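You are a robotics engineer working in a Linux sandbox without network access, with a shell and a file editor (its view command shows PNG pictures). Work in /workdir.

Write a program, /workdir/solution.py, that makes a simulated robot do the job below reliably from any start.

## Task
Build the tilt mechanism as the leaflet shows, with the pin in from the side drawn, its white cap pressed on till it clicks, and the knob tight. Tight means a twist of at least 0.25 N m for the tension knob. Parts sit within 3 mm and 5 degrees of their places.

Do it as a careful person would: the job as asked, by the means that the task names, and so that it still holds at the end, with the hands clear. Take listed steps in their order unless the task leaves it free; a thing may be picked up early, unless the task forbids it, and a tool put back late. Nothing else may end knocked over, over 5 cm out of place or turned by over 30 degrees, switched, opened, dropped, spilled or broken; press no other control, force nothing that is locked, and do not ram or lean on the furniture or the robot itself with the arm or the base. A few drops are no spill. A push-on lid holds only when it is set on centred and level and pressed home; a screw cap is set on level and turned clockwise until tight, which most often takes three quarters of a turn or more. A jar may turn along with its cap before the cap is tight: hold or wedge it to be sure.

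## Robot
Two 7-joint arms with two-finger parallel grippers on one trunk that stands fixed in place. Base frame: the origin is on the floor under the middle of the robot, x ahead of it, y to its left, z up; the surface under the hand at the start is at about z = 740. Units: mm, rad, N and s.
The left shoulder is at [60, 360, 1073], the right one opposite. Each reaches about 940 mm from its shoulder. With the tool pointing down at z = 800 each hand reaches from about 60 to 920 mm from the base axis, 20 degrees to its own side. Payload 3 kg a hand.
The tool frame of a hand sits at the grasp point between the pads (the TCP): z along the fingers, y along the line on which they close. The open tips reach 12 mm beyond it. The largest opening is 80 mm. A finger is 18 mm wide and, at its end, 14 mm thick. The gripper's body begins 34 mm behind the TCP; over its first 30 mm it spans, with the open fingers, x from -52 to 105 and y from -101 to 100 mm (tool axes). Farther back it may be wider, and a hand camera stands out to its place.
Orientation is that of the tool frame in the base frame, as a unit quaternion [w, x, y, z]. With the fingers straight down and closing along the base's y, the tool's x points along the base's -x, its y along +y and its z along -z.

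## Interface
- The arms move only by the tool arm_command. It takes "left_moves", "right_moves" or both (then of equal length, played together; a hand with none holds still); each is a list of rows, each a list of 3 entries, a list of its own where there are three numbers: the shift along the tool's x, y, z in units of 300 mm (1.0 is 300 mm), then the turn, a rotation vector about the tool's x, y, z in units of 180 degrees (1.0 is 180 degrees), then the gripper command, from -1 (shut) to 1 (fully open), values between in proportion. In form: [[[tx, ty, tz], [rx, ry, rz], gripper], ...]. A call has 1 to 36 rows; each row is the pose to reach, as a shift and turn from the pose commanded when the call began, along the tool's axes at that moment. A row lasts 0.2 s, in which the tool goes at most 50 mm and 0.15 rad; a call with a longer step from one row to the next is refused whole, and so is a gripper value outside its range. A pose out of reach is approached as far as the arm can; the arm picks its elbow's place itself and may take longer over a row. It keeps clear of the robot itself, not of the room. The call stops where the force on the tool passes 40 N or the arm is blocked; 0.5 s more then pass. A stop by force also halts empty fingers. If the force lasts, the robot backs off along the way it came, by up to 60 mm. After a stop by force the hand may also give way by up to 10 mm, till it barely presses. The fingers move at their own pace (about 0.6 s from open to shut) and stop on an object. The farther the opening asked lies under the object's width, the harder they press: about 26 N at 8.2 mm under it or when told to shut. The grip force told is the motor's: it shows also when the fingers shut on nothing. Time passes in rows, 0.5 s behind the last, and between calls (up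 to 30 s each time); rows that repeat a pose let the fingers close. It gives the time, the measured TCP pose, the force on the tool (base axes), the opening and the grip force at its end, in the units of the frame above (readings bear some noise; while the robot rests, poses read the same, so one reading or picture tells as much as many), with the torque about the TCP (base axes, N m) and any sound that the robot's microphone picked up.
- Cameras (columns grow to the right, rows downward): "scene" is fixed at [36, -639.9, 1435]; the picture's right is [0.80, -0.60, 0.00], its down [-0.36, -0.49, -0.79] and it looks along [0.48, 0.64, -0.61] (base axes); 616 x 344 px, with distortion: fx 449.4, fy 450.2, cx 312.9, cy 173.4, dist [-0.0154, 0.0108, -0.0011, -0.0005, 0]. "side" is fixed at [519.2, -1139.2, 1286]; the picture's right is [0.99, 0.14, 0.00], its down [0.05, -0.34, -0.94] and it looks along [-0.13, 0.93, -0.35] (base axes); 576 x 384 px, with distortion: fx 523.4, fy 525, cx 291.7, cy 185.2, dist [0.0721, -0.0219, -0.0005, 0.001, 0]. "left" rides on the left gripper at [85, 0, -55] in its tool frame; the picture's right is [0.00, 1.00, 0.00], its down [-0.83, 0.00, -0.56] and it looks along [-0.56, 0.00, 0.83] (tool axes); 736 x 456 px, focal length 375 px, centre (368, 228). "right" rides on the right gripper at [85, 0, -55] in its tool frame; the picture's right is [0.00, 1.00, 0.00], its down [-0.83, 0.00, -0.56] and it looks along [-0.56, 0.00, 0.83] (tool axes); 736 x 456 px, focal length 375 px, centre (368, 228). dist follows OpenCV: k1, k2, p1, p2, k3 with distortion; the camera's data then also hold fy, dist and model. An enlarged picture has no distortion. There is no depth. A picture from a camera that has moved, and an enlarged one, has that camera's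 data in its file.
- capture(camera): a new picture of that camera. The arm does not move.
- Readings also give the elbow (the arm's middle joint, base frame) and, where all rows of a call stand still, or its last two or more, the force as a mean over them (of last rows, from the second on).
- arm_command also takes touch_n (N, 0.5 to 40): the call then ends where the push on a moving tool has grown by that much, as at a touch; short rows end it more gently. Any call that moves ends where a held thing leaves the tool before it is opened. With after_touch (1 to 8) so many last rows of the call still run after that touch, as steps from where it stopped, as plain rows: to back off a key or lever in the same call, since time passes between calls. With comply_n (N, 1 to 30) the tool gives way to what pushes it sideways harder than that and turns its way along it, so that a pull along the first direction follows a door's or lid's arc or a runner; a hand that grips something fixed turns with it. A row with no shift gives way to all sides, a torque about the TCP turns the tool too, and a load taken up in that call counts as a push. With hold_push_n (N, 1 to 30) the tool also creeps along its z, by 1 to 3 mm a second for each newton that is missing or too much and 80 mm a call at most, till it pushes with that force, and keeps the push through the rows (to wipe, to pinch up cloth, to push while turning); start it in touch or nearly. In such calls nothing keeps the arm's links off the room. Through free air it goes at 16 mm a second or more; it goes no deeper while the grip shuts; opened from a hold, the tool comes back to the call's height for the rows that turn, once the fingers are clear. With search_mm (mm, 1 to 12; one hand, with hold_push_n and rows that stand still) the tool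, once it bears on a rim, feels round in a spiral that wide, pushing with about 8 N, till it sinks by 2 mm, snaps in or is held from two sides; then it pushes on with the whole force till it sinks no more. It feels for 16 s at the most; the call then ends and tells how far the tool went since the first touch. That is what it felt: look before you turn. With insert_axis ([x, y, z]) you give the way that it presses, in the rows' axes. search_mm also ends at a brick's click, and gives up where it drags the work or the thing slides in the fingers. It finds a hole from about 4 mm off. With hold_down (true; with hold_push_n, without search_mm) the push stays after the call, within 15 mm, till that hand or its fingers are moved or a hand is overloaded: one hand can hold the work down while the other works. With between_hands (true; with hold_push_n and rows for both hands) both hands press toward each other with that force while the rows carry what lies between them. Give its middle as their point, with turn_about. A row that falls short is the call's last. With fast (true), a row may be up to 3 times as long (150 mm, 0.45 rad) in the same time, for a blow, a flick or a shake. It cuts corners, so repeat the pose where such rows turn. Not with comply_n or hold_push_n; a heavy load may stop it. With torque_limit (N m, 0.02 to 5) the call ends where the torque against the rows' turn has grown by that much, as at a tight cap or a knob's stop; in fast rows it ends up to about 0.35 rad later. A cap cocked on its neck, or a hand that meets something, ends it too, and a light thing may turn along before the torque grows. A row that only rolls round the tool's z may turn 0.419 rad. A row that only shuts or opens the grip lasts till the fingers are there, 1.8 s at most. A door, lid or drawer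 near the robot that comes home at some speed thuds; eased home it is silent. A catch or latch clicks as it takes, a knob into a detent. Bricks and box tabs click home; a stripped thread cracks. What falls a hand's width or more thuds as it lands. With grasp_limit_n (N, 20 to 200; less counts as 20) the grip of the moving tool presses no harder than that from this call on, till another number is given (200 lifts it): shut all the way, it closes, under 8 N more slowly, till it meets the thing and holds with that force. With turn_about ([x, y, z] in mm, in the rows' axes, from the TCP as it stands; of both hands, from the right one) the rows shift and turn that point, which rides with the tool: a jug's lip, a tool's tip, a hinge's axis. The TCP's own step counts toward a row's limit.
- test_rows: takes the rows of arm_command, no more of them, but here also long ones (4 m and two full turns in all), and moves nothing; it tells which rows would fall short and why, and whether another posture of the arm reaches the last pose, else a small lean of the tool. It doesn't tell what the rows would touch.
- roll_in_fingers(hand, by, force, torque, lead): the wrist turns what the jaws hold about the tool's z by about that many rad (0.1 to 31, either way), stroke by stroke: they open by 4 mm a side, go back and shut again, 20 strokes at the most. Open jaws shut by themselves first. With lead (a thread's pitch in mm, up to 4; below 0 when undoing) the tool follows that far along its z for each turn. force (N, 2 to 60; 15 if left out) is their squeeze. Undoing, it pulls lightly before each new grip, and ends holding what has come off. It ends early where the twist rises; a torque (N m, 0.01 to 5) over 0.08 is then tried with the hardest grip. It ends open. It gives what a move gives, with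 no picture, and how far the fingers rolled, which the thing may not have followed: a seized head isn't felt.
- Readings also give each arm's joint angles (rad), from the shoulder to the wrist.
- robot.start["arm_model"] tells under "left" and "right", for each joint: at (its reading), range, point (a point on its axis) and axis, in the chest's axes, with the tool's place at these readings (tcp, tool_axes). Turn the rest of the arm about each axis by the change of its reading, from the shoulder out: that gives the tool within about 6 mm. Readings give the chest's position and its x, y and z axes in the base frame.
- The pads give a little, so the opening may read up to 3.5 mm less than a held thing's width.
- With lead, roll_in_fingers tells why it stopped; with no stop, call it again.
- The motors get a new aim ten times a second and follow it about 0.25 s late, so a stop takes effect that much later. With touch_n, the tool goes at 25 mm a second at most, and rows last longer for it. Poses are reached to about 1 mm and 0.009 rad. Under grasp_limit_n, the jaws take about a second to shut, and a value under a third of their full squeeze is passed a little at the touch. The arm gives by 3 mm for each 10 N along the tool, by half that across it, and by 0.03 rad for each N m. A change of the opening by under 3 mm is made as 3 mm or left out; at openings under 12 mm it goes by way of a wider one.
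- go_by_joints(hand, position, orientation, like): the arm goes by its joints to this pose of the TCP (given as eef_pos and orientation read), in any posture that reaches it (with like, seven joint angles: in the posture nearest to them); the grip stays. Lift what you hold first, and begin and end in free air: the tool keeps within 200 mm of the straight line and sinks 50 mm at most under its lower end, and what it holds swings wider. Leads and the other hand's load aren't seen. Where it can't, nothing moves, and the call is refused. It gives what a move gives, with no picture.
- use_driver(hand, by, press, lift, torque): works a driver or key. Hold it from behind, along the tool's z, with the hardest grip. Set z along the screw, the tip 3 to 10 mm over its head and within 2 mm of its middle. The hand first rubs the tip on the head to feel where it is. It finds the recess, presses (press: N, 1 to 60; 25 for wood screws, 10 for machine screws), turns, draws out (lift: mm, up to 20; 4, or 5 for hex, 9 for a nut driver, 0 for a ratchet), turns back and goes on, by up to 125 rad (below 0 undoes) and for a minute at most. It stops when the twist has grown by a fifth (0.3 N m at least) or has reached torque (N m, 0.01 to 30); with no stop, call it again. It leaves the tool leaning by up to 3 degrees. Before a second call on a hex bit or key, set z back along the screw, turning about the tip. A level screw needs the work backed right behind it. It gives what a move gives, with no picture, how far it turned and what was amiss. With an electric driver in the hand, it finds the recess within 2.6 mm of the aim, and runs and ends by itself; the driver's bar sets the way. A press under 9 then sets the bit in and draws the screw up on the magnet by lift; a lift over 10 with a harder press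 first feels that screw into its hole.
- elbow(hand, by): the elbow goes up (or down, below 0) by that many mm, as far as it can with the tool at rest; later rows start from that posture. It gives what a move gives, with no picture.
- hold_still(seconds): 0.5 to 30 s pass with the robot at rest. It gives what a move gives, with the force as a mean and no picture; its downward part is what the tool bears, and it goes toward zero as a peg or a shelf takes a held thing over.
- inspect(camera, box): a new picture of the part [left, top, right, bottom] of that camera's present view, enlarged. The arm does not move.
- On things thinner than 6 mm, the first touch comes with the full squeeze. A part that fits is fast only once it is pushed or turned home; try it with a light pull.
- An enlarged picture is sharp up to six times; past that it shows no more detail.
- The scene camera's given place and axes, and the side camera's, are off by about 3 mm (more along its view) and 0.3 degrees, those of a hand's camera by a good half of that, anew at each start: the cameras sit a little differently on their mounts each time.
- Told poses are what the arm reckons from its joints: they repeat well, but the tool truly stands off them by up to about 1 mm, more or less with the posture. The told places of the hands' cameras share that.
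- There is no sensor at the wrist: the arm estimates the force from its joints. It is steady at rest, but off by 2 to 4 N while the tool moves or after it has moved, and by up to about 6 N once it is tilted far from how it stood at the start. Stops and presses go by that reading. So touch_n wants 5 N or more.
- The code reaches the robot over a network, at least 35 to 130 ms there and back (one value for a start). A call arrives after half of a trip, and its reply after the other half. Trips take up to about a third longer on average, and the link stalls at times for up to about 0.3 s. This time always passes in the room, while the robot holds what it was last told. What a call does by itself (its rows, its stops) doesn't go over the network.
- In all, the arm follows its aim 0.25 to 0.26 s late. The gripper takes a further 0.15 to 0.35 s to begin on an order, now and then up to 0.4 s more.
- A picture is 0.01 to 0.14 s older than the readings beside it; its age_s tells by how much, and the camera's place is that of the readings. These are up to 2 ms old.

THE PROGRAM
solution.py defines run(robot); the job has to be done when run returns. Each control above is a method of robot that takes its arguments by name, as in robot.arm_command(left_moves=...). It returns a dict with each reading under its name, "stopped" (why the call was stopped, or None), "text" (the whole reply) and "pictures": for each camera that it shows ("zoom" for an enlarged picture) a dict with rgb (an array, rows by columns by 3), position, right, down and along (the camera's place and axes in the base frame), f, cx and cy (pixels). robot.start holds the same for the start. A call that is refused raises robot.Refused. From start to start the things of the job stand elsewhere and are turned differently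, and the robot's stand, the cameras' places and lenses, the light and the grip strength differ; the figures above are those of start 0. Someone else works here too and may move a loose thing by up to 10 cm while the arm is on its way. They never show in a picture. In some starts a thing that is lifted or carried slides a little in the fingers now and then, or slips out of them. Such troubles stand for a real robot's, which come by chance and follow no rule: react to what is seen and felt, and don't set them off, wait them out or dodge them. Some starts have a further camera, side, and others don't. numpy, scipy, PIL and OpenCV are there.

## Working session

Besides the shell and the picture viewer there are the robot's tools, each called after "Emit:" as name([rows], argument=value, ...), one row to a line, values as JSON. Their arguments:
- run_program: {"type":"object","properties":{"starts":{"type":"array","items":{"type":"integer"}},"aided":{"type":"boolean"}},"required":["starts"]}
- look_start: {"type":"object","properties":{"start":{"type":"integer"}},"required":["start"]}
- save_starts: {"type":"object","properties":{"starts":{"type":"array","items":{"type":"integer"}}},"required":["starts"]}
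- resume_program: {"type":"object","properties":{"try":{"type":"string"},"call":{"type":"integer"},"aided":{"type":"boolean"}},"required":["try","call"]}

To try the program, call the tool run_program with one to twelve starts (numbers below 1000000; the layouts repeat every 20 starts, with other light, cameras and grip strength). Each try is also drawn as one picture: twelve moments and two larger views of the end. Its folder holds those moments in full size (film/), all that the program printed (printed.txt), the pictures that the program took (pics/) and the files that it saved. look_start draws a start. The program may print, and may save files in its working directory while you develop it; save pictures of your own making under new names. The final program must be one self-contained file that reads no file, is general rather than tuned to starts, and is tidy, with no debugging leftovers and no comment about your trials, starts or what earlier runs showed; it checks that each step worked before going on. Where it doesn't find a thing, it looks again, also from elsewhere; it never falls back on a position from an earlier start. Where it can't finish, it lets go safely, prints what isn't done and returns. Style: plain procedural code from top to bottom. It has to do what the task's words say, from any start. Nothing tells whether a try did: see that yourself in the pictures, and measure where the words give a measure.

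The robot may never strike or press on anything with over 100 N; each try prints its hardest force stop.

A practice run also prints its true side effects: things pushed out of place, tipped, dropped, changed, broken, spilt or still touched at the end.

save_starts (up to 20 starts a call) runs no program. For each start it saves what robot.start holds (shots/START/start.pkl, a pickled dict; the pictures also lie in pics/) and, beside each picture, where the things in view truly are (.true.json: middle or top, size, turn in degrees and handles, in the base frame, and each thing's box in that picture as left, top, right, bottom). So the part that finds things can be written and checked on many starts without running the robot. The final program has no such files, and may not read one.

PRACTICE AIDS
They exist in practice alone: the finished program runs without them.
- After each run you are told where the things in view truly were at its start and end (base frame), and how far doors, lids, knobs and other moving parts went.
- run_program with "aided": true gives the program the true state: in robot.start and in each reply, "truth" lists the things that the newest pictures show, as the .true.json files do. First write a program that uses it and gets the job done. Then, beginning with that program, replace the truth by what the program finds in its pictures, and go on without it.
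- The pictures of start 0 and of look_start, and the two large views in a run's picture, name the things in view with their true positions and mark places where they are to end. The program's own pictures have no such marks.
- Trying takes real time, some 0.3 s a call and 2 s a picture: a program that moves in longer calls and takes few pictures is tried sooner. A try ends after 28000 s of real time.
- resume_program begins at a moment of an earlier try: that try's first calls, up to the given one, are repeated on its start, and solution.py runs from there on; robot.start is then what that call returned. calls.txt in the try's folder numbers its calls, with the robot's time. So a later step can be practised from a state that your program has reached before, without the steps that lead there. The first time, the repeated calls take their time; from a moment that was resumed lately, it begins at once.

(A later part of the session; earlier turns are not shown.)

```bash
cd /workdir && cat p4_find.py
```

```text
# ---------------------------------------------------------------- finding things on the table

CELL, CORNER, CELLS = 3.0, np.array([150.0, -650.0]), (334, 467)     # a grid over the table, x by y
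VIEWPOINTS = [(620, 190, 0.4), (450, 190, 0.4), (690, 230, 0.2), (540, 320, 0.4), (380, 290, 0.4), (680, 130, 0.4),
              (530, 130, 0.2)]                                       # x, y to the hand's own side, tilt
LABEL = {colour: number for number, colour in enumerate(COLOURS)}


def sure(name):
    """The share of edges that makes a match; more for the plain cap, once its cradle may be empty."""
    return 0.72 if name == "cap" and name in state.cradles else 0.55


def rays_through(view, pixels):
    return np.insert((pixels - view["centre"]) / view["f"], 2, 1, axis=-1) @ view["T"][:3, :3].T


def colour_map(view, grey):
    """The label of the nearest colour for each pixel, given the table's grey.
    It is -1 where the hand hides the table, or where that is seen at too flat an angle."""
    r, g, b = np.moveaxis(np.log((view["soft"] + 4) / (grey + 4)), 2, 0)
    tone = np.stack([r - g, b - g, (r + g + b) / 3], 2)
    labels = np.argmin([length((tone - colour) / (1, 1, 5)) for colour in COLOURS.values()], 0).astype(np.float32)
    rays = rays_through(view, np.indices(view["size"]).T)
    labels[silhouette(view, view["hand"], 10) | (rays[..., 2] > -0.33 * length(rays))] = -1
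    return labels


def footprint(view, colour, heights):
    """Over the grid: 1 where the view shows the colour at all of these heights, -1 where not, 0 where it can't tell."""
    lens, layers = np.r_[np.c_[np.eye(2) * view["f"], view["centre"]], [[0, 0, 1]]], []
    for z in heights:
        cell_to_pixel = lens @ view["back"][:3] @ [[0, CELL, CORNER[0]], [CELL, 0, CORNER[1]], [0, 0, TABLE + z], [0, 0, 1]]
        seen = cv2.warpPerspective(view["labels"], cell_to_pixel, CELLS[::-1], borderValue=-1,
                                   flags=cv2.INTER_NEAREST | cv2.WARP_INVERSE_MAP)
        layers.append(np.where(seen == LABEL[colour], 1, np.where(seen < 0, 0, -1)))
    return np.min(layers, 0).astype(np.float32)


def stencil(outline, yaw, half):
    """An outline, turned by yaw and filled in, on a square of the grid with so many cells to each side."""
    corners = (np.array(outline) @ flat(0, 0, 0, yaw)[:2, :2].T / CELL + half)[:, ::-1]
    return cv2.fillPoly(np.zeros((2 * half + 1,) * 2, np.float32), [np.round(corners * 16).astype(np.int32)], 1, shift=4)


def note_leaflet(view):
    """Place the leaflet, ahead of the robot: it leans back from the line that has the most white behind it
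    and the least before and beside it."""
    state.white += footprint(view, "white", [0]) > 0
    sheet, round_it, yaws = rectangle(0, 60, -212, 212), rectangle(-45, 60, -250, 250), np.arange(-0.5, 0.5, 0.03)
    scores = np.array([cv2.filter2D(np.minimum(state.white, 2), -1, 2 * stencil(sheet, yaw, 90) - stencil(round_it, yaw, 90))
                       for yaw in yaws])
    scores[..., np.abs(CORNER[1] + CELL * np.arange(CELLS[1])) > 260] = 0
    k, *cell = np.unravel_index(scores.argmax(), scores.shape)
    face = [(0.68 * z, y, z) for z in range(0, 270, 12) for y in range(-228, 229, 12)]
    state.leaflet = apply(flat(*(CORNER + CELL * np.array(cell)), TABLE, yaws[k]), face)


def blank_leaflet(view):
    """Take the leaflet with its drawings out of a view's labels."""
    points = state.leaflet[apply(view["back"], state.leaflet)[:, 2] > 60]
    if len(points):
        cv2.fillConvexPoly(view["labels"], cv2.convexHull(project(view, points).astype(np.int32)), -1)


def sightings(view, name):
    """Rough poses, each after its score, at which the view shows the colour and the outline of a thing."""
    sign = LOOKS[name]
    cells = cv2.GaussianBlur(footprint(view, sign.colour, sign.heights), (0, 0), 0.7)
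    half = int(length(sign.outline).max() / CELL) + 5
    marked = np.argwhere(cells > 0.5)
    if len(marked) < 10:
        return []
    low, high = np.maximum(marked.min(0) - half, 0), marked.max(0) + half
    yaws, scores, found = np.linspace(0, PI, sign.yaws, endpoint=False), [], []
    for yaw in yaws:
        body = stencil(sign.outline, yaw, half)
        core, rim = cv2.erode(body, None), cv2.dilate(body, None, iterations=2) - body
        scores.append(cv2.filter2D(cells[low[0]:high[0], low[1]:high[1]], -1, core / core.sum() - rim / rim.sum(),
                                   borderType=cv2.BORDER_CONSTANT))
    best = np.max(scores, 0)
    while len(found) < 3 and best.max() > sign.least:
        i, j = np.unravel_index(best.argmax(), best.shape)
        T = flat(*(CORNER + CELL * (low + (i, j))), 0, yaws[np.argmax([score[i, j] for score in scores])])
        found.append((best[i, j], at_height(T, ground(T[None, :3, 3], but=name)[0]) @ inv(sign.middle)))
        cv2.circle(best, (int(j), int(i)), half, 0, -1)
    return found


def ground(points, but=None):
    """The heights under points of the table, or of the mat, the plate or a cradle's board, but for one of these."""
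    slabs = [("mat", MAT_SHAPE, at_height(T, TABLE)) for T in state.places["mat"]]
    slabs += [("plate", SHAPES["plate"], T) for T in state.places["plate"]]
    slabs += [(name, CRADLES[name], T) for name, T in state.cradles.items()]
    heights = np.full(len(points), TABLE)
    for name, (body, *_), T in slabs:
        over = inside([body], apply(inv(T), points) * (1, 1, 0) + (0, 0, body["heights"][1] - 1)) & (name != but)
        heights[over] = np.maximum(heights[over], T[2, 3] + body["heights"][1])
    return heights


def depth(points):
    """How far the deepest of the points lies under the ground."""
    return (ground(points) - points[:, 2]).max()


def resting(name, T):
    """The pose of a part, moved down or up till the part stands on the ground."""
    return shifted(T, (0, 0, depth(cloud(SHAPES[name], T))))


def left_lying(name, T):
    """The pose in which a part comes to stand when it is let go nearly upright; a pin sinks onto its tip."""
    return resting(name, level(T) @ pose(turn=(0, PIN_SLOPE * (name == "pin"), 0)))


def laid_pin(view, T):
    """The pose of a pin with head and tip on the ground that a view shows where it would show a pin at pose T."""
    eye, ends = view["T"][:3, 3], apply(T, [(0, 0, 0), (70, 0, 0)])
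    head, tip = eye + (ends - eye) * ((ground(ends) + (9, 4) - eye[2]) / (ends[:, 2] - eye[2]))[:, None]
    x, y, z = tip - head
    return flat(*head, np.arctan2(y, x)) @ pose(turn=(0, -z / 70, 0))


def settled(name, T):
    """A measured pose, made level where it nearly is; a pin or cap gets its z as near to up as it can be."""
    if name in CRADLES:
        T = level(T) @ pose(turn=(0, np.arctan2(-T[2, 0], length(T[:2, 0])), 0))
    return level(T) if T[2, 2] > np.cos(0.04) else T


def middle_of(name, T):
    return apply(T, MIDDLES[name])[:2]


def known_at(at, within):
    """The known places of parts that have their middle near a point."""
    return [T for name in SHAPES for T in state.places[name] if length(middle_of(name, T) - at) < within]


def covered(name, at):
    """Whether a point lies within the outline of a known part or cradle of another kind."""
    known = [(kind, T) for kind in SHAPES if kind not in CRADLES for T in state.places[kind]] + list(state.cradles.items())
    return any(cv2.pointPolygonTest(LOOKS[kind].outline.astype(np.float32),
                                    tuple(apply(inv(level(T) @ LOOKS[kind].middle), (*at, 0))[:2]), False) > 0
               for kind, T in known if kind != name)


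def plate():
    return state.places["plate"][0]


def scenery():
    """The name and pose of each part that is known to be on the table or on the plate."""
    built = [(name, T @ seat) for T in state.places["plate"] for name, seat in state.built]
    return [(name, T) for name in SHAPES for T in state.places[name]] + built


def things(but=None):
    """The shape and pose of each known part and cradle, but for the part at one place and the cradle that it lies in."""
    cradles = [(CRADLES[name], T) for name, T in state.cradles.items() if but is None or apart(T, but) > 8]
    return cradles + [(SHAPES[name], T) for name, T in scenery() if T is not but]


def holder(name):
    """The hand that holds such a part, or None."""
    return next((hand for hand, held in state.held.items() if held.name == name), None)


def loose(name):
    """How many parts of a kind should be lying about."""
    return 1 + (name == "stop") - bool(holder(name)) - [kind for kind, _ in state.built].count(name)


def missing():
    return [name for name in SHAPES if len(state.places[name]) < loose(name)]


def shape_of(hand, name):
    """The shape of a part; a rubber stop goes oval in the grip."""
    if name != "stop" or holder(name) != hand:
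        return SHAPES[name]
    turn = pose(turn=six(state.held[hand].pose)[3:])
    oval = inv(turn) @ np.diag([1.005, (opening(hand) + 1) / PARTS[name].width, 1, 1]) @ turn
    return [dict(body, at=oval, back=inv(oval)) for body in SHAPES[name]]


def refit_pin(view, T, share, guess, others):
    """Bright steel shows faintly, so let the ground fix the height of a pin that lies on it.
    Any two lines look like its shaft, so its head has to match as well."""
    shape = SHAPES["pin"]
    sunk = depth(cloud(shape, T))
    if sunk > -8:
        laid = [fit([view], shape, laid_pin(view, rough), [3, 3, 0.1, 0, 0.002, 0.05], others) for rough in (T, guess)]
        T, share = max([(T, share - (sunk > 3))] + [(at, part + 0.1) for at, part, _ in laid], key=lambda m: m[1])
    _, head_share, count = fit([view], shape[:1], T, np.zeros(6), others, 1)
    return T, min(share, head_share + 0.15) if count > 60 else share


def see(hand, name, guess, shift=1.5, tilt=0.004, spin=0.02, starts=(np.eye(4),), reach=4.0):
    """The pose of a part in a close view, and how well it matches. Each start is a pose from the guess."""
    shape, slack = shape_of(hand, name), [shift, shift, min(shift, 1.5), tilt, tilt, spin]
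    if tilt > 0.04 or guess[2, 2] < np.cos(0.04):
        slack = [shift] * 3 + [max(tilt, 0.05)] * 3
    if name in CRADLES:
        slack[3] = 0
    elif name in ("stop", "cup", "cover"):
        slack[5] = 0
    elif name in ("spring", "knob") and len(starts) > 1:
        slack[5] = yaw_of(LOOKS[name].alike[1]) / 2
    points = np.concatenate([cloud(shape, guess @ start)[::3] for start in starts])
    view = look(hand, np.concatenate([points + side * (reach + 2) for side in np.r_[np.eye(3), -np.eye(3)]]))
    view["hand"] = view["hand"][:1 if holder(name) == hand else 2]
    others = [(thing, T) for thing, T in things() + in_hand(OTHER[hand])
              if thing is not SHAPES[name] and length((T - guess)[:3, 3]) < 150]
    matches = [fit([view], shape, guess @ start, slack, others, reach) for start in starts]
    T, share, _ = max(matches, key=lambda match: match[1] ** 3 * match[2])
    return refit_pin(view, T, share, guess @ starts[0], others) if name == "pin" and not holder(name) else (T, share)


def in_sight(view, point):
    """The pixel (row, column) at which a view shows a point, or None."""
    pixel = np.round(project(view, point)).astype(int)
    return tuple(pixel[::-1]) if ((pixel >= 0) & (pixel < view["size"])).all() else None


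def is_match(view, name, T, share):
    """Whether a fit shows the part, and not merely an empty cradle or the edges of something else."""
    pixel = in_sight(view, apply(T, HUBS[name]))
    return share > sure(name) and (name not in CRADLES or pixel and view["labels"][pixel] not in (-1, LABEL["wood"]))


def patches(view, name):
    """Points on the table behind those patches of a part's colour that nothing known accounts for, the largest first."""
    if name in CRADLES:
        pale = view["soft"].min(2)
        mask = (pale > 1.12 * cv2.medianBlur(pale.astype(np.uint8), 41)) & (view["labels"] != LABEL["green"])
        known = [(SHAPES[kind][kind == "plate":], T) for kind, T in scenery()]
    else:
        mask = view["labels"] == LABEL[LOOKS[name].colour]
        known = [(SHAPES[kind], T) for kind, T in scenery() if LOOKS[kind].colour == LOOKS[name].colour]
    mask = np.uint8(mask & (view["labels"] >= 0) & ~silhouette(view, known, 4))
    mask = cv2.morphologyEx(cv2.morphologyEx(mask, cv2.MORPH_OPEN, None), cv2.MORPH_CLOSE, None, iterations=2)
    _, _, stats, pixels = cv2.connectedComponentsWithStats(mask)
    rays = rays_through(view, pixels)
    depths = (TABLE - view["T"][2, 3]) / rays[:, 2]
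    areas = stats[:, cv2.CC_STAT_AREA] * (depths / view["f"]) ** 2 / np.sort(np.ptp(BOUNDS[name], axis=1))[1:].prod()
    points = view["T"][:3, 3] + depths[:, None] * rays
    off = points[:, :2] - state.places["mat"][0][:2, 3]
    likely = (depths > 0) & (areas > 0.12) & (areas < 3) & (off[:, 0] > -250) & (length(off) < 550)
    return points[likely][np.argsort(-areas[likely])][:4]


def tumbles(name, point, ray):
    """Poses in which a part may have come to lie, on the ground or on other things, along a ray that rises from a point."""
    near = [(shape, inv(T)) for shape, T in things() if length(T[:3, 3] - point) < 150]
    for pitch in PITCHES[name]:
        for yaw in np.arange(24) * PI / 12:
            spin = flat(0, 0, 0, 4.6 * yaw * (name in ("spring", "knob")))
            T = flat(*point, yaw) @ pose(turn=(0, pitch, 0)) @ spin @ pose(-MIDDLES[name])
            outline = cloud(SHAPES[name], T)[::4]
            for up in np.arange(TABLE - outline[:, 2].min(), 130, 3):
                points = outline + up * ray
                if depth(points) < 1 and not any(inside(shape, apply(back, points)).mean() > 0.05 for shape, back in near):
                    break
            yield shifted(T, up * ray)


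def covering(view, name, point, ray):
    """Poses along a ray that rises from a point, turned any way, whose silhouettes best cover the part's colour."""
    weights = np.where(view["labels"] == LABEL[LOOKS[name].colour], 1.0, -1.0 * (view["labels"] >= 0))[::3, ::3]
    bodies = [cloud([body], pose(-MIDDLES[name])) for body in SHAPES[name]]
    random = np.random.default_rng(0)

    def scored(T):
        mask = np.zeros(weights.shape, np.uint8)
        for points in bodies:
            cv2.fillConvexPoly(mask, cv2.convexHull(np.int32(project(view, apply(T, points)) * 16 / 3)), 1, shift=4)
        return weights[mask > 0].sum(), T
    best = [scored(pose(point + random.uniform(15, 110) * ray, turn)) for turn in Rotation.random(3000, 0).as_rotvec()]
    for count, tries, spread in ((500, 8, 10), (150, 25, 6), (50, 60, 3), (24, 80, 1.5)):
        best = sorted(best, key=lambda entry: -entry[0])[:count]
        for k in list(range(count)) * tries:
            step = random.normal(size=7) * spread
            other = scored(shifted(best[k][1], step[:3] + 2 * step[3] * ray) @ pose(turn=step[4:] / 60))
            best[k] = max(best[k], other, key=lambda entry: entry[0])
    return [T @ pose(-MIDDLES[name]) for _, T in best]


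def is_borne(name, T):
    """Whether a part at a pose lies on the ground or on something known."""
    points = cloud(SHAPES[name], T)[::3]
    return -10 < depth(points) < 15 or any(inside(shape, apply(inv(at), points - (0, 0, by))).any()
                                           for shape, at in things() for by in range(0, 12, 3))


def notice_fallen(hand, view, name):
    """Look for a missing part in any pose."""
    for point in patches(view, name):
        ray = (view["T"][:3, 3] - point) / (view["T"][2, 3] - point[2])
        rough = covering(view, name, point, ray) if name == "housing" else tumbles(name, point, ray)
        starts = [shifted(T, -point) for T in rough]
        T, share = see(hand, name, pose(point), 15, 0.2, starts=starts, reach=8)
        if name == "pin" and 0.35 < share < 0.8:
            slides = [pose((x, 0, 0)) @ turn for x in range(-27, 28, 9) for turn in LOOKS[name].alike]
            T, share = see(hand, name, T, 15, 0.2, starts=slides, reach=8)
        if share > sure(name) - 0.15 and is_borne(name, T):
            sunk = depth(cloud(SHAPES[name], T))
            T, share = see(hand, name, shifted(T, sunk * ray * (sunk > -5)), 2, 0.1, starts=LOOKS[name].alike)
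            T, doubt = settled(name, T), 0.2 if name == "housing" else 0.05
            if is_match(view, name, T, share - doubt) and not known_at(middle_of(name, T), 8):
                return state.places[name].append(T)


def notice(hand, early=False):
    """Enter in state.places what a whole view shows of loose parts where they were not known to be.
    Early views also place the leaflet; later ones also serve to look for parts that have fallen."""
    view = look(hand)
    view["labels"] = colour_map(view, state.grey.setdefault(hand, np.median(view["soft"].reshape(-1, 3), 0)))
    if early:
        note_leaflet(view)
    blank_leaflet(view)
    for score, T in sightings(view, "mat"):
        if score > state.mat_score:
            state.mat_score, state.places["mat"] = score, [T]
    seen = [(score, name, guess) for name in SHAPES if loose(name) for score, guess in sightings(view, name)]
    confirmed = [T for _, name, guess in seen for T in known_at(middle_of(name, guess), 12)]
    for _, name, guess in sorted(seen, key=lambda s: -s[0] - length(LOOKS[s[1]].outline).max() / 20):
        if known_at(middle_of(name, guess), 12) or covered(name, middle_of(name, guess)):
            continue
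        T, share = see(hand, name, guess, 3, spin=0.08, starts=LOOKS[name].alike + UPSIDE_DOWN.get(name, []), reach=6)
        if not is_match(view, name, T, share) or known_at(middle_of(name, T), 12):
            continue
        known, T = state.places[name], settled(name, T)
        stale = [k for k, old in enumerate(known) if not any(old is place for place in confirmed)]
        if len(known) < loose(name):
            known.append(T)
        elif stale:
            known[min(stale, key=lambda k: length(known[k][:2, 3] - T[:2, 3]))] = T
        else:
            continue
        confirmed.append(T)
        if name in CRADLES and (name not in state.cradles or apart(T, state.cradles[name]) > 25):
            state.cradles[name] = at_height(T, TABLE - LOOKS[name].middle[2, 3])
    if not early and state.places["mat"]:
        for name in missing():
            notice_fallen(hand, view, name)


def survey(at_least=0):
    """Look over the table from one viewpoint after another till every loose part is found."""
    for number, (x, y, tilt) in enumerate(VIEWPOINTS):
        if not missing() and state.places["mat"] and number >= at_least:
            return
        move({hand: at_height(tool(hand), max(tool(hand)[2, 3], 1060)) for hand in SIDE})
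        move({hand: down((x, SIDE[hand] * y, 1060), 0, tilt) for hand in SIDE})
        for hand in SIDE:
            if state.cameras[hand].share < 0.65 and hand not in state.held:
                calibrate(hand)
            notice(hand, number < at_least)


def locate(name):
    """The known places of a kind of part, looked for afresh if there are none."""
    if not state.places[name]:
        survey()
    if not state.places[name] or not state.places["mat"]:
        raise Setback(f"the {name} is nowhere to be seen")
    return state.places[name]


def check_plate(hand):
    """Measure where the plate is; where it has gone from its place, forget that and tell so."""
    T, share = see(hand, "plate", plate(), spin=0.012)
    if share < sure("plate"):
        T, share = see(hand, "plate", plate(), 5, spin=0.06, reach=12)
    if share < sure("plate"):
        state.places["plate"] = []
        raise Setback("the plate is not where it was")
    state.places["plate"] = [level(T)]


def check_grip(hand):
    """Measure how the held part sits in the fingers. Tells whether it could be made out."""
    held = state.held[hand]
    guess = tool(hand) @ held.pose
    T, share = see(hand, held.name, guess, tilt=0.03)
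    if share < sure(held.name) + 0.1 or apart(T, guess) > 4:
        slides = [inv(held.pose) @ pose((x, 0, z), (0, pitch, 0)) @ held.pose
                  for x in (0, -6, 6) for z in (0, 7, 14) for pitch in (0, -0.15, 0.15, -0.3, 0.3)]
        T, share = see(hand, held.name, see(hand, held.name, guess, 4, 0.1, starts=slides, reach=7)[0], tilt=0.03)
    seen = share > sure(held.name) - 0.05
    if seen:
        held.pose = inv(tool(hand)) @ T
    return seen
```

```bash
cd /workdir && cat p1_geom.py p2_parts.py
```

```text
import re
from contextlib import suppress
from itertools import product
from types import SimpleNamespace

import cv2
import numpy as np
from scipy.spatial import cKDTree
from scipy.spatial.transform import Rotation

PI = np.pi


# ---------------------------------------------------------------- poses (4 x 4, mm and rad)

def pose(at=(0, 0, 0), turn=(0, 0, 0)):
    T = np.eye(4)
    T[:3, :3] = cv2.Rodrigues(np.array(turn, float))[0]
    T[:3, 3] = at
    return T


def flat(x, y, z, yaw=0.0):
    return pose((x, y, z), (0, 0, yaw))


def inv(T):
    return np.linalg.inv(T)


def apply(T, points):
    return np.asarray(points, float) @ T[:3, :3].T + T[:3, 3]


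def six(T):
    """Shift and rotation vector of a pose."""
    return np.r_[T[:3, 3], Rotation.from_matrix(T[:3, :3]).as_rotvec()]


def yaw_of(T):
    return np.arctan2(T[1, 0], T[0, 0])


def level(T):
    return flat(*T[:3, 3], yaw_of(T))


def shifted(T, by):
    return pose(by) @ T


def at_height(T, z):
    return shifted(T, (0, 0, z - T[2, 3]))


def down(at, yaw=0.0, tilt=0.0):
    """A tool pose with the fingers down and the camera looking toward yaw; tilt raises the camera."""
    return flat(*at, yaw) @ pose(turn=(0, tilt, 0)) @ pose(turn=(0, PI, 0))


def apart(A, B):
    """How far two poses are apart, in mm, with a radian counted as 80."""
    return length(six(inv(A) @ B) * (1, 1, 1, 80, 80, 80))


def wrap(angle):
    return (angle + PI) % (2 * PI) - PI


def length(v):
    return np.linalg.norm(v, axis=-1)


# ---------------------------------------------------------------- shapes

def circle(r, gap=1.5):
    a = np.linspace(0, 2 * PI, max(16, int(2 * PI * r / gap)), endpoint=False)
    return r * np.c_[np.cos(a), np.sin(a)]


def rectangle(x0, x1, y0, y1):
    return [(x0, y0), (x1, y0), (x1, y1), (x0, y1)]


def rounded(corners, r):
    """A polygon with its corners rounded off."""
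    corners, out = np.array(corners, float), []
    for a, b, c in zip(np.roll(corners, 1, 0), corners, np.roll(corners, -1, 0)):
        u, v = (a - b) / length(a - b), (c - b) / length(c - b)
        cut = r / np.tan(np.arccos(u @ v) / 2)
        out += [b + cut * ((1 - t) ** 2 * u + t ** 2 * v) for t in np.linspace(0, 1, 7)]
    return np.array(out)


def trace(line, z, gap):
    """Evenly spaced points, each with its direction, along a closed line at height z."""
    line = np.r_[line, line[:1]]
    run = np.r_[0, np.cumsum(length(np.diff(line, axis=0)))]
    s = np.linspace(0, run[-1], max(16, int(run[-1] / gap)), endpoint=False) + gap / 2
    a, b = (np.c_[np.interp(t, run, line[:, 0]), np.interp(t, run, line[:, 1]), t * 0 + z] for t in (s, s + 0.01))
    return np.c_[a, (b - a) / np.maximum(length(b - a), 1e-9)[:, None]]


def solid(section, heights, edges, at):
    """A body for hiding tests: its section as a bitmap of 8 cells to the mm, a little shrunk."""
    low = section.min(0) - 1
    cells = np.zeros(((section.max(0) + 1 - low) * 8).astype(int)[::-1], np.uint8)
    cv2.fillPoly(cells, [np.round((section - low) * 8 * 16).astype(np.int32)], 1, shift=4)
    return dict(cells=cv2.erode(cells, np.ones((5, 5))), low=low, heights=heights, section=section,
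                edges=np.concatenate(edges), at=at, back=inv(at))


def prism(outline, z0, z1, at=np.eye(4), gap=2.0, holes=(), scales=(1, 1)):
    outline = np.array(outline, float)
    edges = [trace(line * scale, z, gap) for line in (outline, *holes) for z, scale in zip((z0, z1), scales)]
    if len(outline) <= 8:
        edges += [[[x, y, z, 0, 0, 1]] for x, y in outline for z in np.arange(z0 + gap / 2, z1, gap)]
    return solid(outline * min(scales), (z0, z1), edges, at)


def lathe(profile, at=np.eye(4), gap=1.5):
    """A turned body; the profile (radius, height) runs counterclockwise from its underside."""
    profile = np.array(profile, float)
    edges = [trace(circle(r, 0.3), z, gap) for r, z in profile if r > 0]
    body = solid(profile, None, edges, at)
    if profile[0, 0] == 0:
        body = solid(np.r_[profile, profile[::-1] * (-1, 1)], None, edges, at)
    return dict(body, profile=profile, gap=gap)


def coil(radius, wire, turns, heights):
    """A spring, whose wire is at these heights after these turns; a thin tube stands in for hiding tests."""
    t = np.arange(0, turns[-1], 0.02)
    line = np.c_[radius * np.cos(2 * PI * t), radius * np.sin(2 * PI * t), np.interp(t, turns, heights)]
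    along = np.gradient(line, axis=0)
    rows = np.c_[line, along / length(along)[:, None]]
    tube = rectangle(radius - wire / 2, radius + wire / 2, heights[0], heights[-1] - 1)
    return dict(solid(np.array(tube), None, [rows], np.eye(4)), wire=wire)


def outline_rows(body, eye):
    """The points and directions of a body's edges, and of the lines where it curves out of the eye's sight."""
    rows, side, away = [body["edges"]], np.arctan2(eye[1], eye[0]), length(eye[:2])
    if body["heights"]:
        return rows[0]
    if "wire" in body:
        out = np.cross(rows[0][:, 3:], eye - rows[0][:, :3])
        out = np.c_[out * body["wire"] / length(out)[:, None], out * 0]
        return np.r_[rows[0] + out, rows[0] - out]
    for (r0, z0), (r1, z1) in zip(body["profile"], body["profile"][1:]):
        if z1 - z0 < 2 or min(r0, r1) == 0:
            continue
        cosine = (r0 + (r1 - r0) / (z1 - z0) * (eye[2] - z0)) / max(away, 1e-6)
        if abs(cosine) < 1:
            t = np.arange(body["gap"] / 2, z1 - z0, body["gap"])[:, None] / (z1 - z0)
            for a in (side + np.arccos(cosine), side - np.arccos(cosine)):
                p, q = (np.array([r * np.cos(a), r * np.sin(a), z]) for r, z in ((r0, z0), (r1, z1)))
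                rows.append(np.c_[p + t * (q - p), np.tile((q - p) / length(q - p), (len(t), 1))])
    return np.concatenate(rows)


def cloud(shape, T):
    return np.concatenate([apply(T @ body["at"], body["edges"][::2, :3]) for body in shape])


def inside(shape, points):
    """Which of the points, given in the shape's frame, lie within it."""
    hit = np.zeros(len(points), bool)
    for body in shape:
        p = apply(body["back"], points)
        if body["heights"]:
            near = np.flatnonzero((p[:, 2] > body["heights"][0] + 0.15) & (p[:, 2] < body["heights"][1] - 0.15))
            q = p[near, :2]
        else:
            near, q = np.arange(len(p)), np.c_[np.hypot(p[:, 0], p[:, 1]), p[:, 2]]
        q = (q - body["low"]) * 8 + 0.5
        rows, cols = body["cells"].shape
        ok = (q[:, 0] > 0) & (q[:, 1] > 0) & (q[:, 0] < cols) & (q[:, 1] < rows)
        hit[near[ok]] |= body["cells"][q[ok, 1].astype(int), q[ok, 0].astype(int)] > 0
    return hit


# ---------------------------------------------------------------- fitting a shape to pictures

def project(view, points):
    p = apply(view["back"], points)
    return p[..., :2] / np.maximum(p[..., 2:], 1.0) * view["f"] + view["centre"]


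def make_view(picture, shift=(0, 0, 0)):
    """A picture with its camera's pose, moved by shift."""
    T = np.eye(4)
    T[:3, :3] = Rotation.from_matrix(np.array([picture[k] for k in ("right", "down", "along")]).T).as_matrix()
    T[:3, 3] = np.add(picture["position"], shift)
    rgb = np.asarray(picture["rgb"], np.float32)
    return dict(T=T, back=inv(T), f=picture["f"], centre=np.array([picture["cx"], picture["cy"]]) - 0.5,
                size=np.array(rgb.shape[1::-1]), soft=cv2.GaussianBlur(rgb, (0, 0), 0.8), hand=[])


def silhouette(view, things, margin):
    """The pixels of a view that these shapes, each with its pose, cover, and so many pixels round them."""
    mask = np.zeros(view["size"][::-1], np.uint8)
    for shape, T in things:
        for body in shape:
            line = cv2.convexHull(project(view, cloud([body], T)).astype(np.int32))
            if body["heights"] and np.ptp(body["heights"]) < 4:
                face = np.insert(body["section"], 2, body["heights"][1], axis=1)
                line = project(view, apply(T @ body["at"], face)).astype(np.int32)
            cv2.polylines(cv2.fillPoly(mask, [line], 1), [line], True, 1, 2 * margin)
    return mask > 0


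def visible_edges(view, shape, T, others=()):
    """The edge points of a shape at pose T that the view shows, in the shape's frame."""
    eye, rows = apply(inv(T), view["T"][:3, 3]), []
    for body in shape:
        e = outline_rows(body, apply(body["back"], eye))
        rows.append(np.c_[apply(body["at"], e[:, :3]), e[:, 3:] @ body["at"][:3, :3].T])
    rows = np.concatenate(rows)
    uv = project(view, apply(T, rows[:, :3]))
    rows = rows[((uv > 3) & (uv < view["size"] - 4)).all(1)]
    ray = (eye - rows[:, :3]) / length(eye - rows[:, :3])[:, None]
    seen = np.abs((ray * rows[:, 3:]).sum(1)) < 0.97
    steps = np.r_[0.5, 1:40:1.2, 40:150:2.5]
    for thing, at in [(shape, T), *others]:
        k = np.flatnonzero(seen)
        path = rows[k, None, :3] + steps[:, None] * ray[k, None]
        seen[k] = ~inside(thing, apply(inv(at) @ T, path.reshape(-1, 3))).reshape(len(k), len(steps)).any(1)
    for thing, at in view["hand"]:
        k = np.flatnonzero(seen)
        path = eye - np.minimum(np.arange(56, 220, 2.0), length(eye - rows[k, :3])[:, None])[..., None] * ray[k, None]
        seen[k] = ~inside(thing, apply(inv(at) @ T, path.reshape(-1, 3))).reshape(path.shape[:2]).any(1)
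    return rows[seen]


def measure_edges(view, rows, T, reach):
    """For each edge point: how the pose moves it across the edge, and the offsets (mm) and
    weights of the strongest edges that the picture has within reach of it."""
    points = apply(T, rows[:, :3])
    uv = project(view, points)
    along = project(view, apply(T, rows[:, :3] + 0.1 * rows[:, 3:])) - uv
    along /= length(along)[:, None]
    across = along[:, ::-1] * (1, -1)
    scale = view["f"] / apply(view["back"], points)[:, 2]
    moves = [project(view, apply(T @ pose(d[:3], d[3:]), rows[:, :3])) - uv for d in np.eye(6) * 1e-3]
    slope = np.stack([(m * across).sum(1) for m in moves], 1) * 1e3 / scale[:, None]
    s = np.arange(-int(reach * np.median(scale)) - 4, int(reach * np.median(scale)) + 5)
    line = uv[:, None] + s[:, None] * across[:, None]
    tone = sum(cv2.remap(view["soft"], (line + t * along[:, None]).astype(np.float32), None, cv2.INTER_LINEAR,
                         borderMode=cv2.BORDER_REPLICATE) for t in (-3, -1.5, 0, 1.5, 3)) / 5
    step = length(tone[:, 2:] - tone[:, :-2])
    a, b, c = step[:, :-2], step[:, 1:-1], step[:, 2:]
    contrast = b / (tone[:, 2:-2].mean(2) + 30)
    peak = np.where((b >= a) & (b > c), contrast, 0)
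    best = np.argsort(-peak, 1)[:, :5]
    offset = s[2:-2] + 0.5 * (c - a) / np.maximum(2 * b - a - c, 1e-6)
    offset, peak = np.take_along_axis(offset, best, 1), np.take_along_axis(peak, best, 1)
    noise = np.clip(3 * np.median(contrast), 0.03, 0.1)
    weight = peak ** 4 / (peak ** 4 + noise ** 4) * np.sqrt(peak / np.maximum(peak[:, :1], 1e-6))
    return slope, np.where(peak > 0, offset, 0) / scale[:, None], weight, np.maximum(0.1, 0.6 / scale)


def fit(views, shape, guess, slack, others=(), reach=4.0):
    """The pose near the guess that lays the shape's edges on those of the views, the share of its edge points
    found there, and their number. slack: how far the guess may be off, along and about the shape's axes."""
    T, slack, share = guess, np.maximum(slack, 1e-5), 0.0
    for stage, span in enumerate((reach, max(reach / 2.5, 1.2), 1.0)):
        found = [(view, visible_edges(view, shape, T, others)) for view in views]
        found = [measure_edges(view, rows, T, span) for view, rows in found if len(rows) > 10]
        if not found:
            return guess, 0.0, 0
        slope, offset, weight, sharp = (np.concatenate(x) for x in zip(*found))
        off = six(inv(guess) @ T)
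        spread = np.minimum(slack, span / 2 / np.maximum(np.abs(slope).max(0), 1e-6))
        tries = np.random.default_rng(stage).normal(size=(12 if stage == 0 else 3, 6)) * spread
        tries[0] = 0
        for blur in np.r_[np.geomspace(span / 3, 0.08, 12), 0, 0, 0]:
            width = np.maximum(blur, sharp)[:, None]
            miss = offset - (tries @ slope.T)[..., None]
            match = weight * np.exp(-0.5 * (miss / width) ** 2)
            pull = match / (match.sum(2, keepdims=True) + 0.1) / (4 * width ** 2)
            normal = np.einsum("kn,ni,nj->kij", pull.sum(2), slope, slope, optimize=True) + np.diag(slack ** -2.0)
            push = (pull * miss).sum(2) @ slope - (off + tries) / slack ** 2
            tries = tries + 1.3 * np.linalg.solve(normal, push[..., None])[..., 0]
        best = np.argmax(np.log(match.sum(2) + 0.1).sum(1) / 4 - 0.5 * (((off + tries) / slack) ** 2).sum(1))
        T = T @ pose(tries[best, :3], tries[best, 3:])
        share = ((np.abs(miss[best]) < 2.5 * width) & (weight > 0.3)).any(1).sum() / max(len(weight), 50)
    return T, float(share), len(weight)


# ---------------------------------------------------------------- the parts and the hand

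ACROSS = pose(turn=(PI / 2, 0, 0))              # a section drawn in x and z, extruded toward -y
LENGTHWISE = flat(0, 0, 0, PI / 2) @ ACROSS     # a section drawn in y and z, extruded toward x
ALONG = pose(turn=(0, PI / 2, 0))               # a turned body whose axis is x
TABLE, MAT = 740.0, 3.0
BOLT_X, BOLT_TOP, PEGS_X, PIVOT_Z, CHEEK_Y = 50.0, 96.0, (79.0, -66.0), 28.0, 30.0


def plate_shape():
    ear = np.array([(95, 40), (100, 68), (68, 72), (50, 40)], float)
    outline = rounded(np.r_[ear, ear[::-1] * (-1, 1), -ear, ear[::-1] * (1, -1)], 9.8)
    slots = [circle(4, 0.5) * (1.38, 1) + (x, y) for x in (-83, 83) for y in (-57, 57)]
    cheek = [(-56, 3.9), (56, 3.9), (56, 17.8), (20.1, 43.8), (-20.1, 43.8), (-56, 17.8)]
    bore = [circle(4.75, 0.3) + (0, PIVOT_Z)]
    posts = [lathe([(0, 3.9), (4, 3.9), (4, top - 1), (3, top), (0, top)], flat(x, 0, 0))
             for x, top in ((PEGS_X[0], 12.9), (PEGS_X[1], 12.9), (BOLT_X, BOLT_TOP))]
    return [prism(outline, 0, 3.9, gap=3, holes=slots), prism(cheek, 26.5, CHEEK_Y, ACROSS, holes=bore),
            prism(cheek, -CHEEK_Y, -26.5, ACROSS, holes=bore), *posts]


def knob_shape():
    a = np.linspace(0, 2 * PI, 120, endpoint=False)
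    star = (24.3 + 2.67 * np.cos(6 * a))[:, None] * np.c_[np.cos(a), np.sin(a)]
    return [prism(star, 11, 25, gap=1.5, scales=(0.968, 1)), prism(star, 25, 28, gap=1.5, scales=(1, 0.888)),
            lathe([(0, 0), (12.05, 0), (13.08, 11), (0, 11)])]


def finger_shape():
    """The finger on the tool's +y side, with its pad's face in y = 0."""
    face = [(-8.6, -5.4), (8.6, -5.4), (8.6, 9.5), (6.3, 11.8), (-6.3, 11.8), (-8.6, 9.5)]
    shank = [(8.4, -5.4), (14.4, -5.4), (25.4, -21.9), (25.4, -34), (16.9, -34), (16.9, -21.9)]
    return [prism(face, -9.5, 0, ACROSS, gap=1), prism(face, -14.4, -9.5, ACROSS, gap=1),
            prism(shank, -9.75, 9.75, LENGTHWISE, gap=1)]


FINGER = finger_shape()
SHAPES = {
    "plate": plate_shape(),
    "stop": [lathe([(4.6, 0), (12, 0), (12, 10), (5.6, 10), (4.6, 8.95)], gap=1)],
    "housing": [prism(rectangle(-80, 92, -25.5, 25.5), 0, 27.5, holes=[circle(4.6, 0.3) + (BOLT_X, 0)]),
                prism(circle(4.8, 0.3) + (0, 14), -25.5, 25.5, ACROSS, gap=1.5),
                lathe([(13.8, 27.5), (19.85, 27.5), (18, 60), (13.8, 60)], flat(-45, 0, 0))],
    "pin": [lathe([(0, -14), (8, -14), (9, -13), (9, 0), (0, 0)], ALONG, gap=1),
            lathe([(0, 0), (4, 0), (4, 70.8), (2.8, 72), (0, 72)], ALONG, gap=1)],
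    "cap": [lathe([(0, -17), (7.8, -17), (9, -15.8), (9, 0), (5.75, 0), (4.3, -1.45), (4.3, -11), (0, -11)], ALONG,
                  gap=1)],
    "cup": [lathe([(4.5, 0), (20, 0), (20, 11), (17.95, 11), (16.75, 9.8), (16.75, 3), (4.5, 3)])],
    "spring": [coil(13.45, 2.45, (0, 0.8, 4.7, 5.5), (2.5, 4.6, 35.4, 37.5))],
    "cover": [lathe([(20, 0), (24.4, 0), (21.9, 27), (4.45, 27), (4.45, 25), (18, 25)])],
    "knob": knob_shape(),
}
FORK = [(-8, -19.5), (8, -19.5), (8, 1), (4.5, 1), (4.5, -4), (-4.5, -4), (-4.5, 1), (-8, 1)]
CRADLES = {     # each a board with posts, in the frame of the part that lies on it
    "pin": [prism(rectangle(-24, 86, -20, 20), -30, -19.5), *(prism(FORK, x, x + 6, LENGTHWISE) for x in (5, 50))],
    "cap": [prism(rectangle(-28.5, 11.5, -24, 24), -29, -18.5), prism(rectangle(-15, -2, -13, 13), -18.5, -5)],
}
MAT_SHAPE = [prism(rectangle(-130, 130, -110, 110), 0, MAT)]
BOUNDS = {name: np.percentile(cloud(shape, np.eye(4)), (0, 100), axis=0).T for name, shape in SHAPES.items()}
MIDDLES = {name: bounds.mean(1) for name, bounds in BOUNDS.items()}

# Colours as log(red / green), log(blue / green) and log(brightness), against the bare table.
COLOURS = dict(table=(0, 0, 0), dark=(0.02, 0.06, -0.7), red=(0.77, -0.25, -0.3), blue=(-0.09, 0.17, -0.35),
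               gold=(0.23, -0.7, -0.15), wood=(0.25, -0.33, -0.2), green=(-0.1, -0.1, -0.05), white=(0.04, -0.04, 0.5))


def looks(colour, outline, heights, yaws=1, middle=(0, 0, 0), alike=(0,), least=1.15):
    """How a thing shows from above: an outline of one colour between two heights, to be tried at so many yaws;
    where that outline's middle is in the thing's frame; the turns that leave it much the same; the least score."""
    return SimpleNamespace(colour=colour, outline=np.array(outline, float), heights=heights, yaws=yaws, least=least,
                           middle=pose(middle), alike=[pose(middle, (0, 0, a)) @ inv(pose(middle)) for a in alike])


LOOKS = {   # the pin and the cap are told by their wooden cradles
    "mat": looks("green", MAT_SHAPE[0]["section"], [MAT], 36, least=0.8),
    "plate": looks("dark", SHAPES["plate"][0]["section"], [MAT + 2], 45, alike=(0, PI)),
    "stop": looks("red", circle(12), [0, 10]),
    "housing": looks("blue", rectangle(-86, 86, -25.5, 25.5), [0, 27], 45, (6, 0, 0), (0, PI)),
    "pin": looks("wood", rectangle(-57, 57, -20, 20), [0, 11], 36, (32, 0, -30), (0, PI), 1.0),
    "cap": looks("wood", rectangle(-20, 20, -24, 24), [0, 11], 18, (-8.5, 0, -29), np.arange(4) * PI / 2, 0.95),
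    "cup": looks("gold", circle(20), [0, 11]),
    "spring": looks("gold", circle(16), [2, 38], alike=np.arange(8) * PI / 4),
    "cover": looks("dark", circle(23), [0, 27]),
    "knob": looks("dark", circle(24), [12, 27], alike=np.arange(3) * PI / 9),
}
UPSIDE_DOWN = {name: [pose(2 * MIDDLES[name], (PI, 0, 0)) @ T for T in LOOKS[name].alike] for name in ("cup", "cover", "knob")}
PIN_SLOPE = 0.07
PITCHES = {     # how far a part that has fallen may lie tipped about its y
    "plate": [0], "pin": [-0.3, PIN_SLOPE, 0.4], "cap": [-PI / 2, 0, PI / 2], "stop": np.arange(3) * PI / 4,
    "spring": np.arange(3) * PI / 4, **dict.fromkeys(UPSIDE_DOWN, np.arange(5) * PI / 4)}
HUBS = dict(MIDDLES, pin=(-7, 0, 0), housing=(-45, 0, 47))      # the middle of what is gripped


def handling(width, force, folds, grips, entry=0.0, drop=0.0):
    """How a part is held: its width, the squeeze, its symmetry about the upright, and tool poses in its frame,
    the best first; how far from its seat it first meets the others, and how far above the seat it is let go."""
    return SimpleNamespace(width=width, force=force, grips=grips, entry=entry, drop=drop,
                           folds=[flat(0, 0, 0, 2 * PI * k / folds) for k in range(folds)])


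def leaning(height, tilts=(0, -0.15, -0.3)):
    return [down((0, 0, height), 0, tilt) for tilt in tilts]


PARTS = {
    "plate": handling(60, 200, 1, [down((0, 0, 33), 0, -0.3), down((3, 0, 33), PI), down((-15, 0, 33))]),
    "stop": handling(24, 20, 24, leaning(15, (0, 0.18, -0.15, -0.3)), 9),
    "housing": handling(37, 200, 1, [down((-45, 0, 54), yaw) for yaw in (-PI / 2, PI / 2)], 82),
    "pin": handling(18, 20, 1, [down((-14, 0, 4), 0, -0.33)], 72),
    "cap": handling(18, 20, 1, [down((-14.5, 0, 8.5), 0, -0.33)], 11.5),
    "cup": handling(40, 20, 24, leaning(15), 54.5, 9),
    "spring": handling(32, 20, 24, leaning(34), 51.5),
    "cover": handling(45, 20, 24, leaning(22), 35.3),
    "knob": handling(46, 20, 6, leaning(24), 2),
}
# Where a part can be taken, however it lies: a point, its width there, and whether the jaws close on its ends.
HOLDS = {name: [(HUBS[name], part.width, False)] for name, part in PARTS.items()}
HOLDS["pin"] += [((x, 0, 0), 8, False) for x in range(14, 63, 12)]
HOLDS["cap"] += [(HUBS["cap"], 17, True)]
SEATS = {   # in the plate's frame, whose x points to the bolt's end
    "stops": [flat(x, 0, 4) for x in PEGS_X],
    "housing": flat(0, 0, 14),
    "pin": flat(0, CHEEK_Y, PIVOT_Z - 0.3, -PI / 2),
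    "cap": flat(0, -CHEEK_Y - 0.5, PIVOT_Z - 0.7, PI / 2),
    "cup": flat(BOLT_X, 0, 41.5),
    "spring": flat(BOLT_X, 0, 44.5),
    "cover": flat(BOLT_X, 0, 60.7),
    "knob": flat(BOLT_X, 0, 94.6),
}
KNOB_HOME_Z, THREAD_PITCH = 87.7, 1.25
SURELY_TIGHT = 0.6      # N m: the 0.25 that is asked for, and room for the error of the reading


def hand_boxes(shut, wide):
    """Boxes (x, y and z ranges, in the tool's frame) round the hand, with the jaws between these openings."""
    a, b = shut / 2, wide / 2
    finger = np.array([(-8.6, 8.6, a, b + 14.4, -6, 12), (-10, 10, a + 8, b + 25.5, -34, -6)])
    body = [(-18, 18, -100, 100, -70, -34), (-27, 27, -100, 100, -100, -70), (-52, -28, -16, 16, -80, -44),
            (72, 108, -13, 13, -81, -49), (29, 84, -13, 13, -94, -74), (-55, 55, -55, 55, -260, -94)]
    return np.r_[finger, finger[:, [0, 1, 3, 2, 4, 5]] * (1, 1, -1, -1, 1, 1), body]
```

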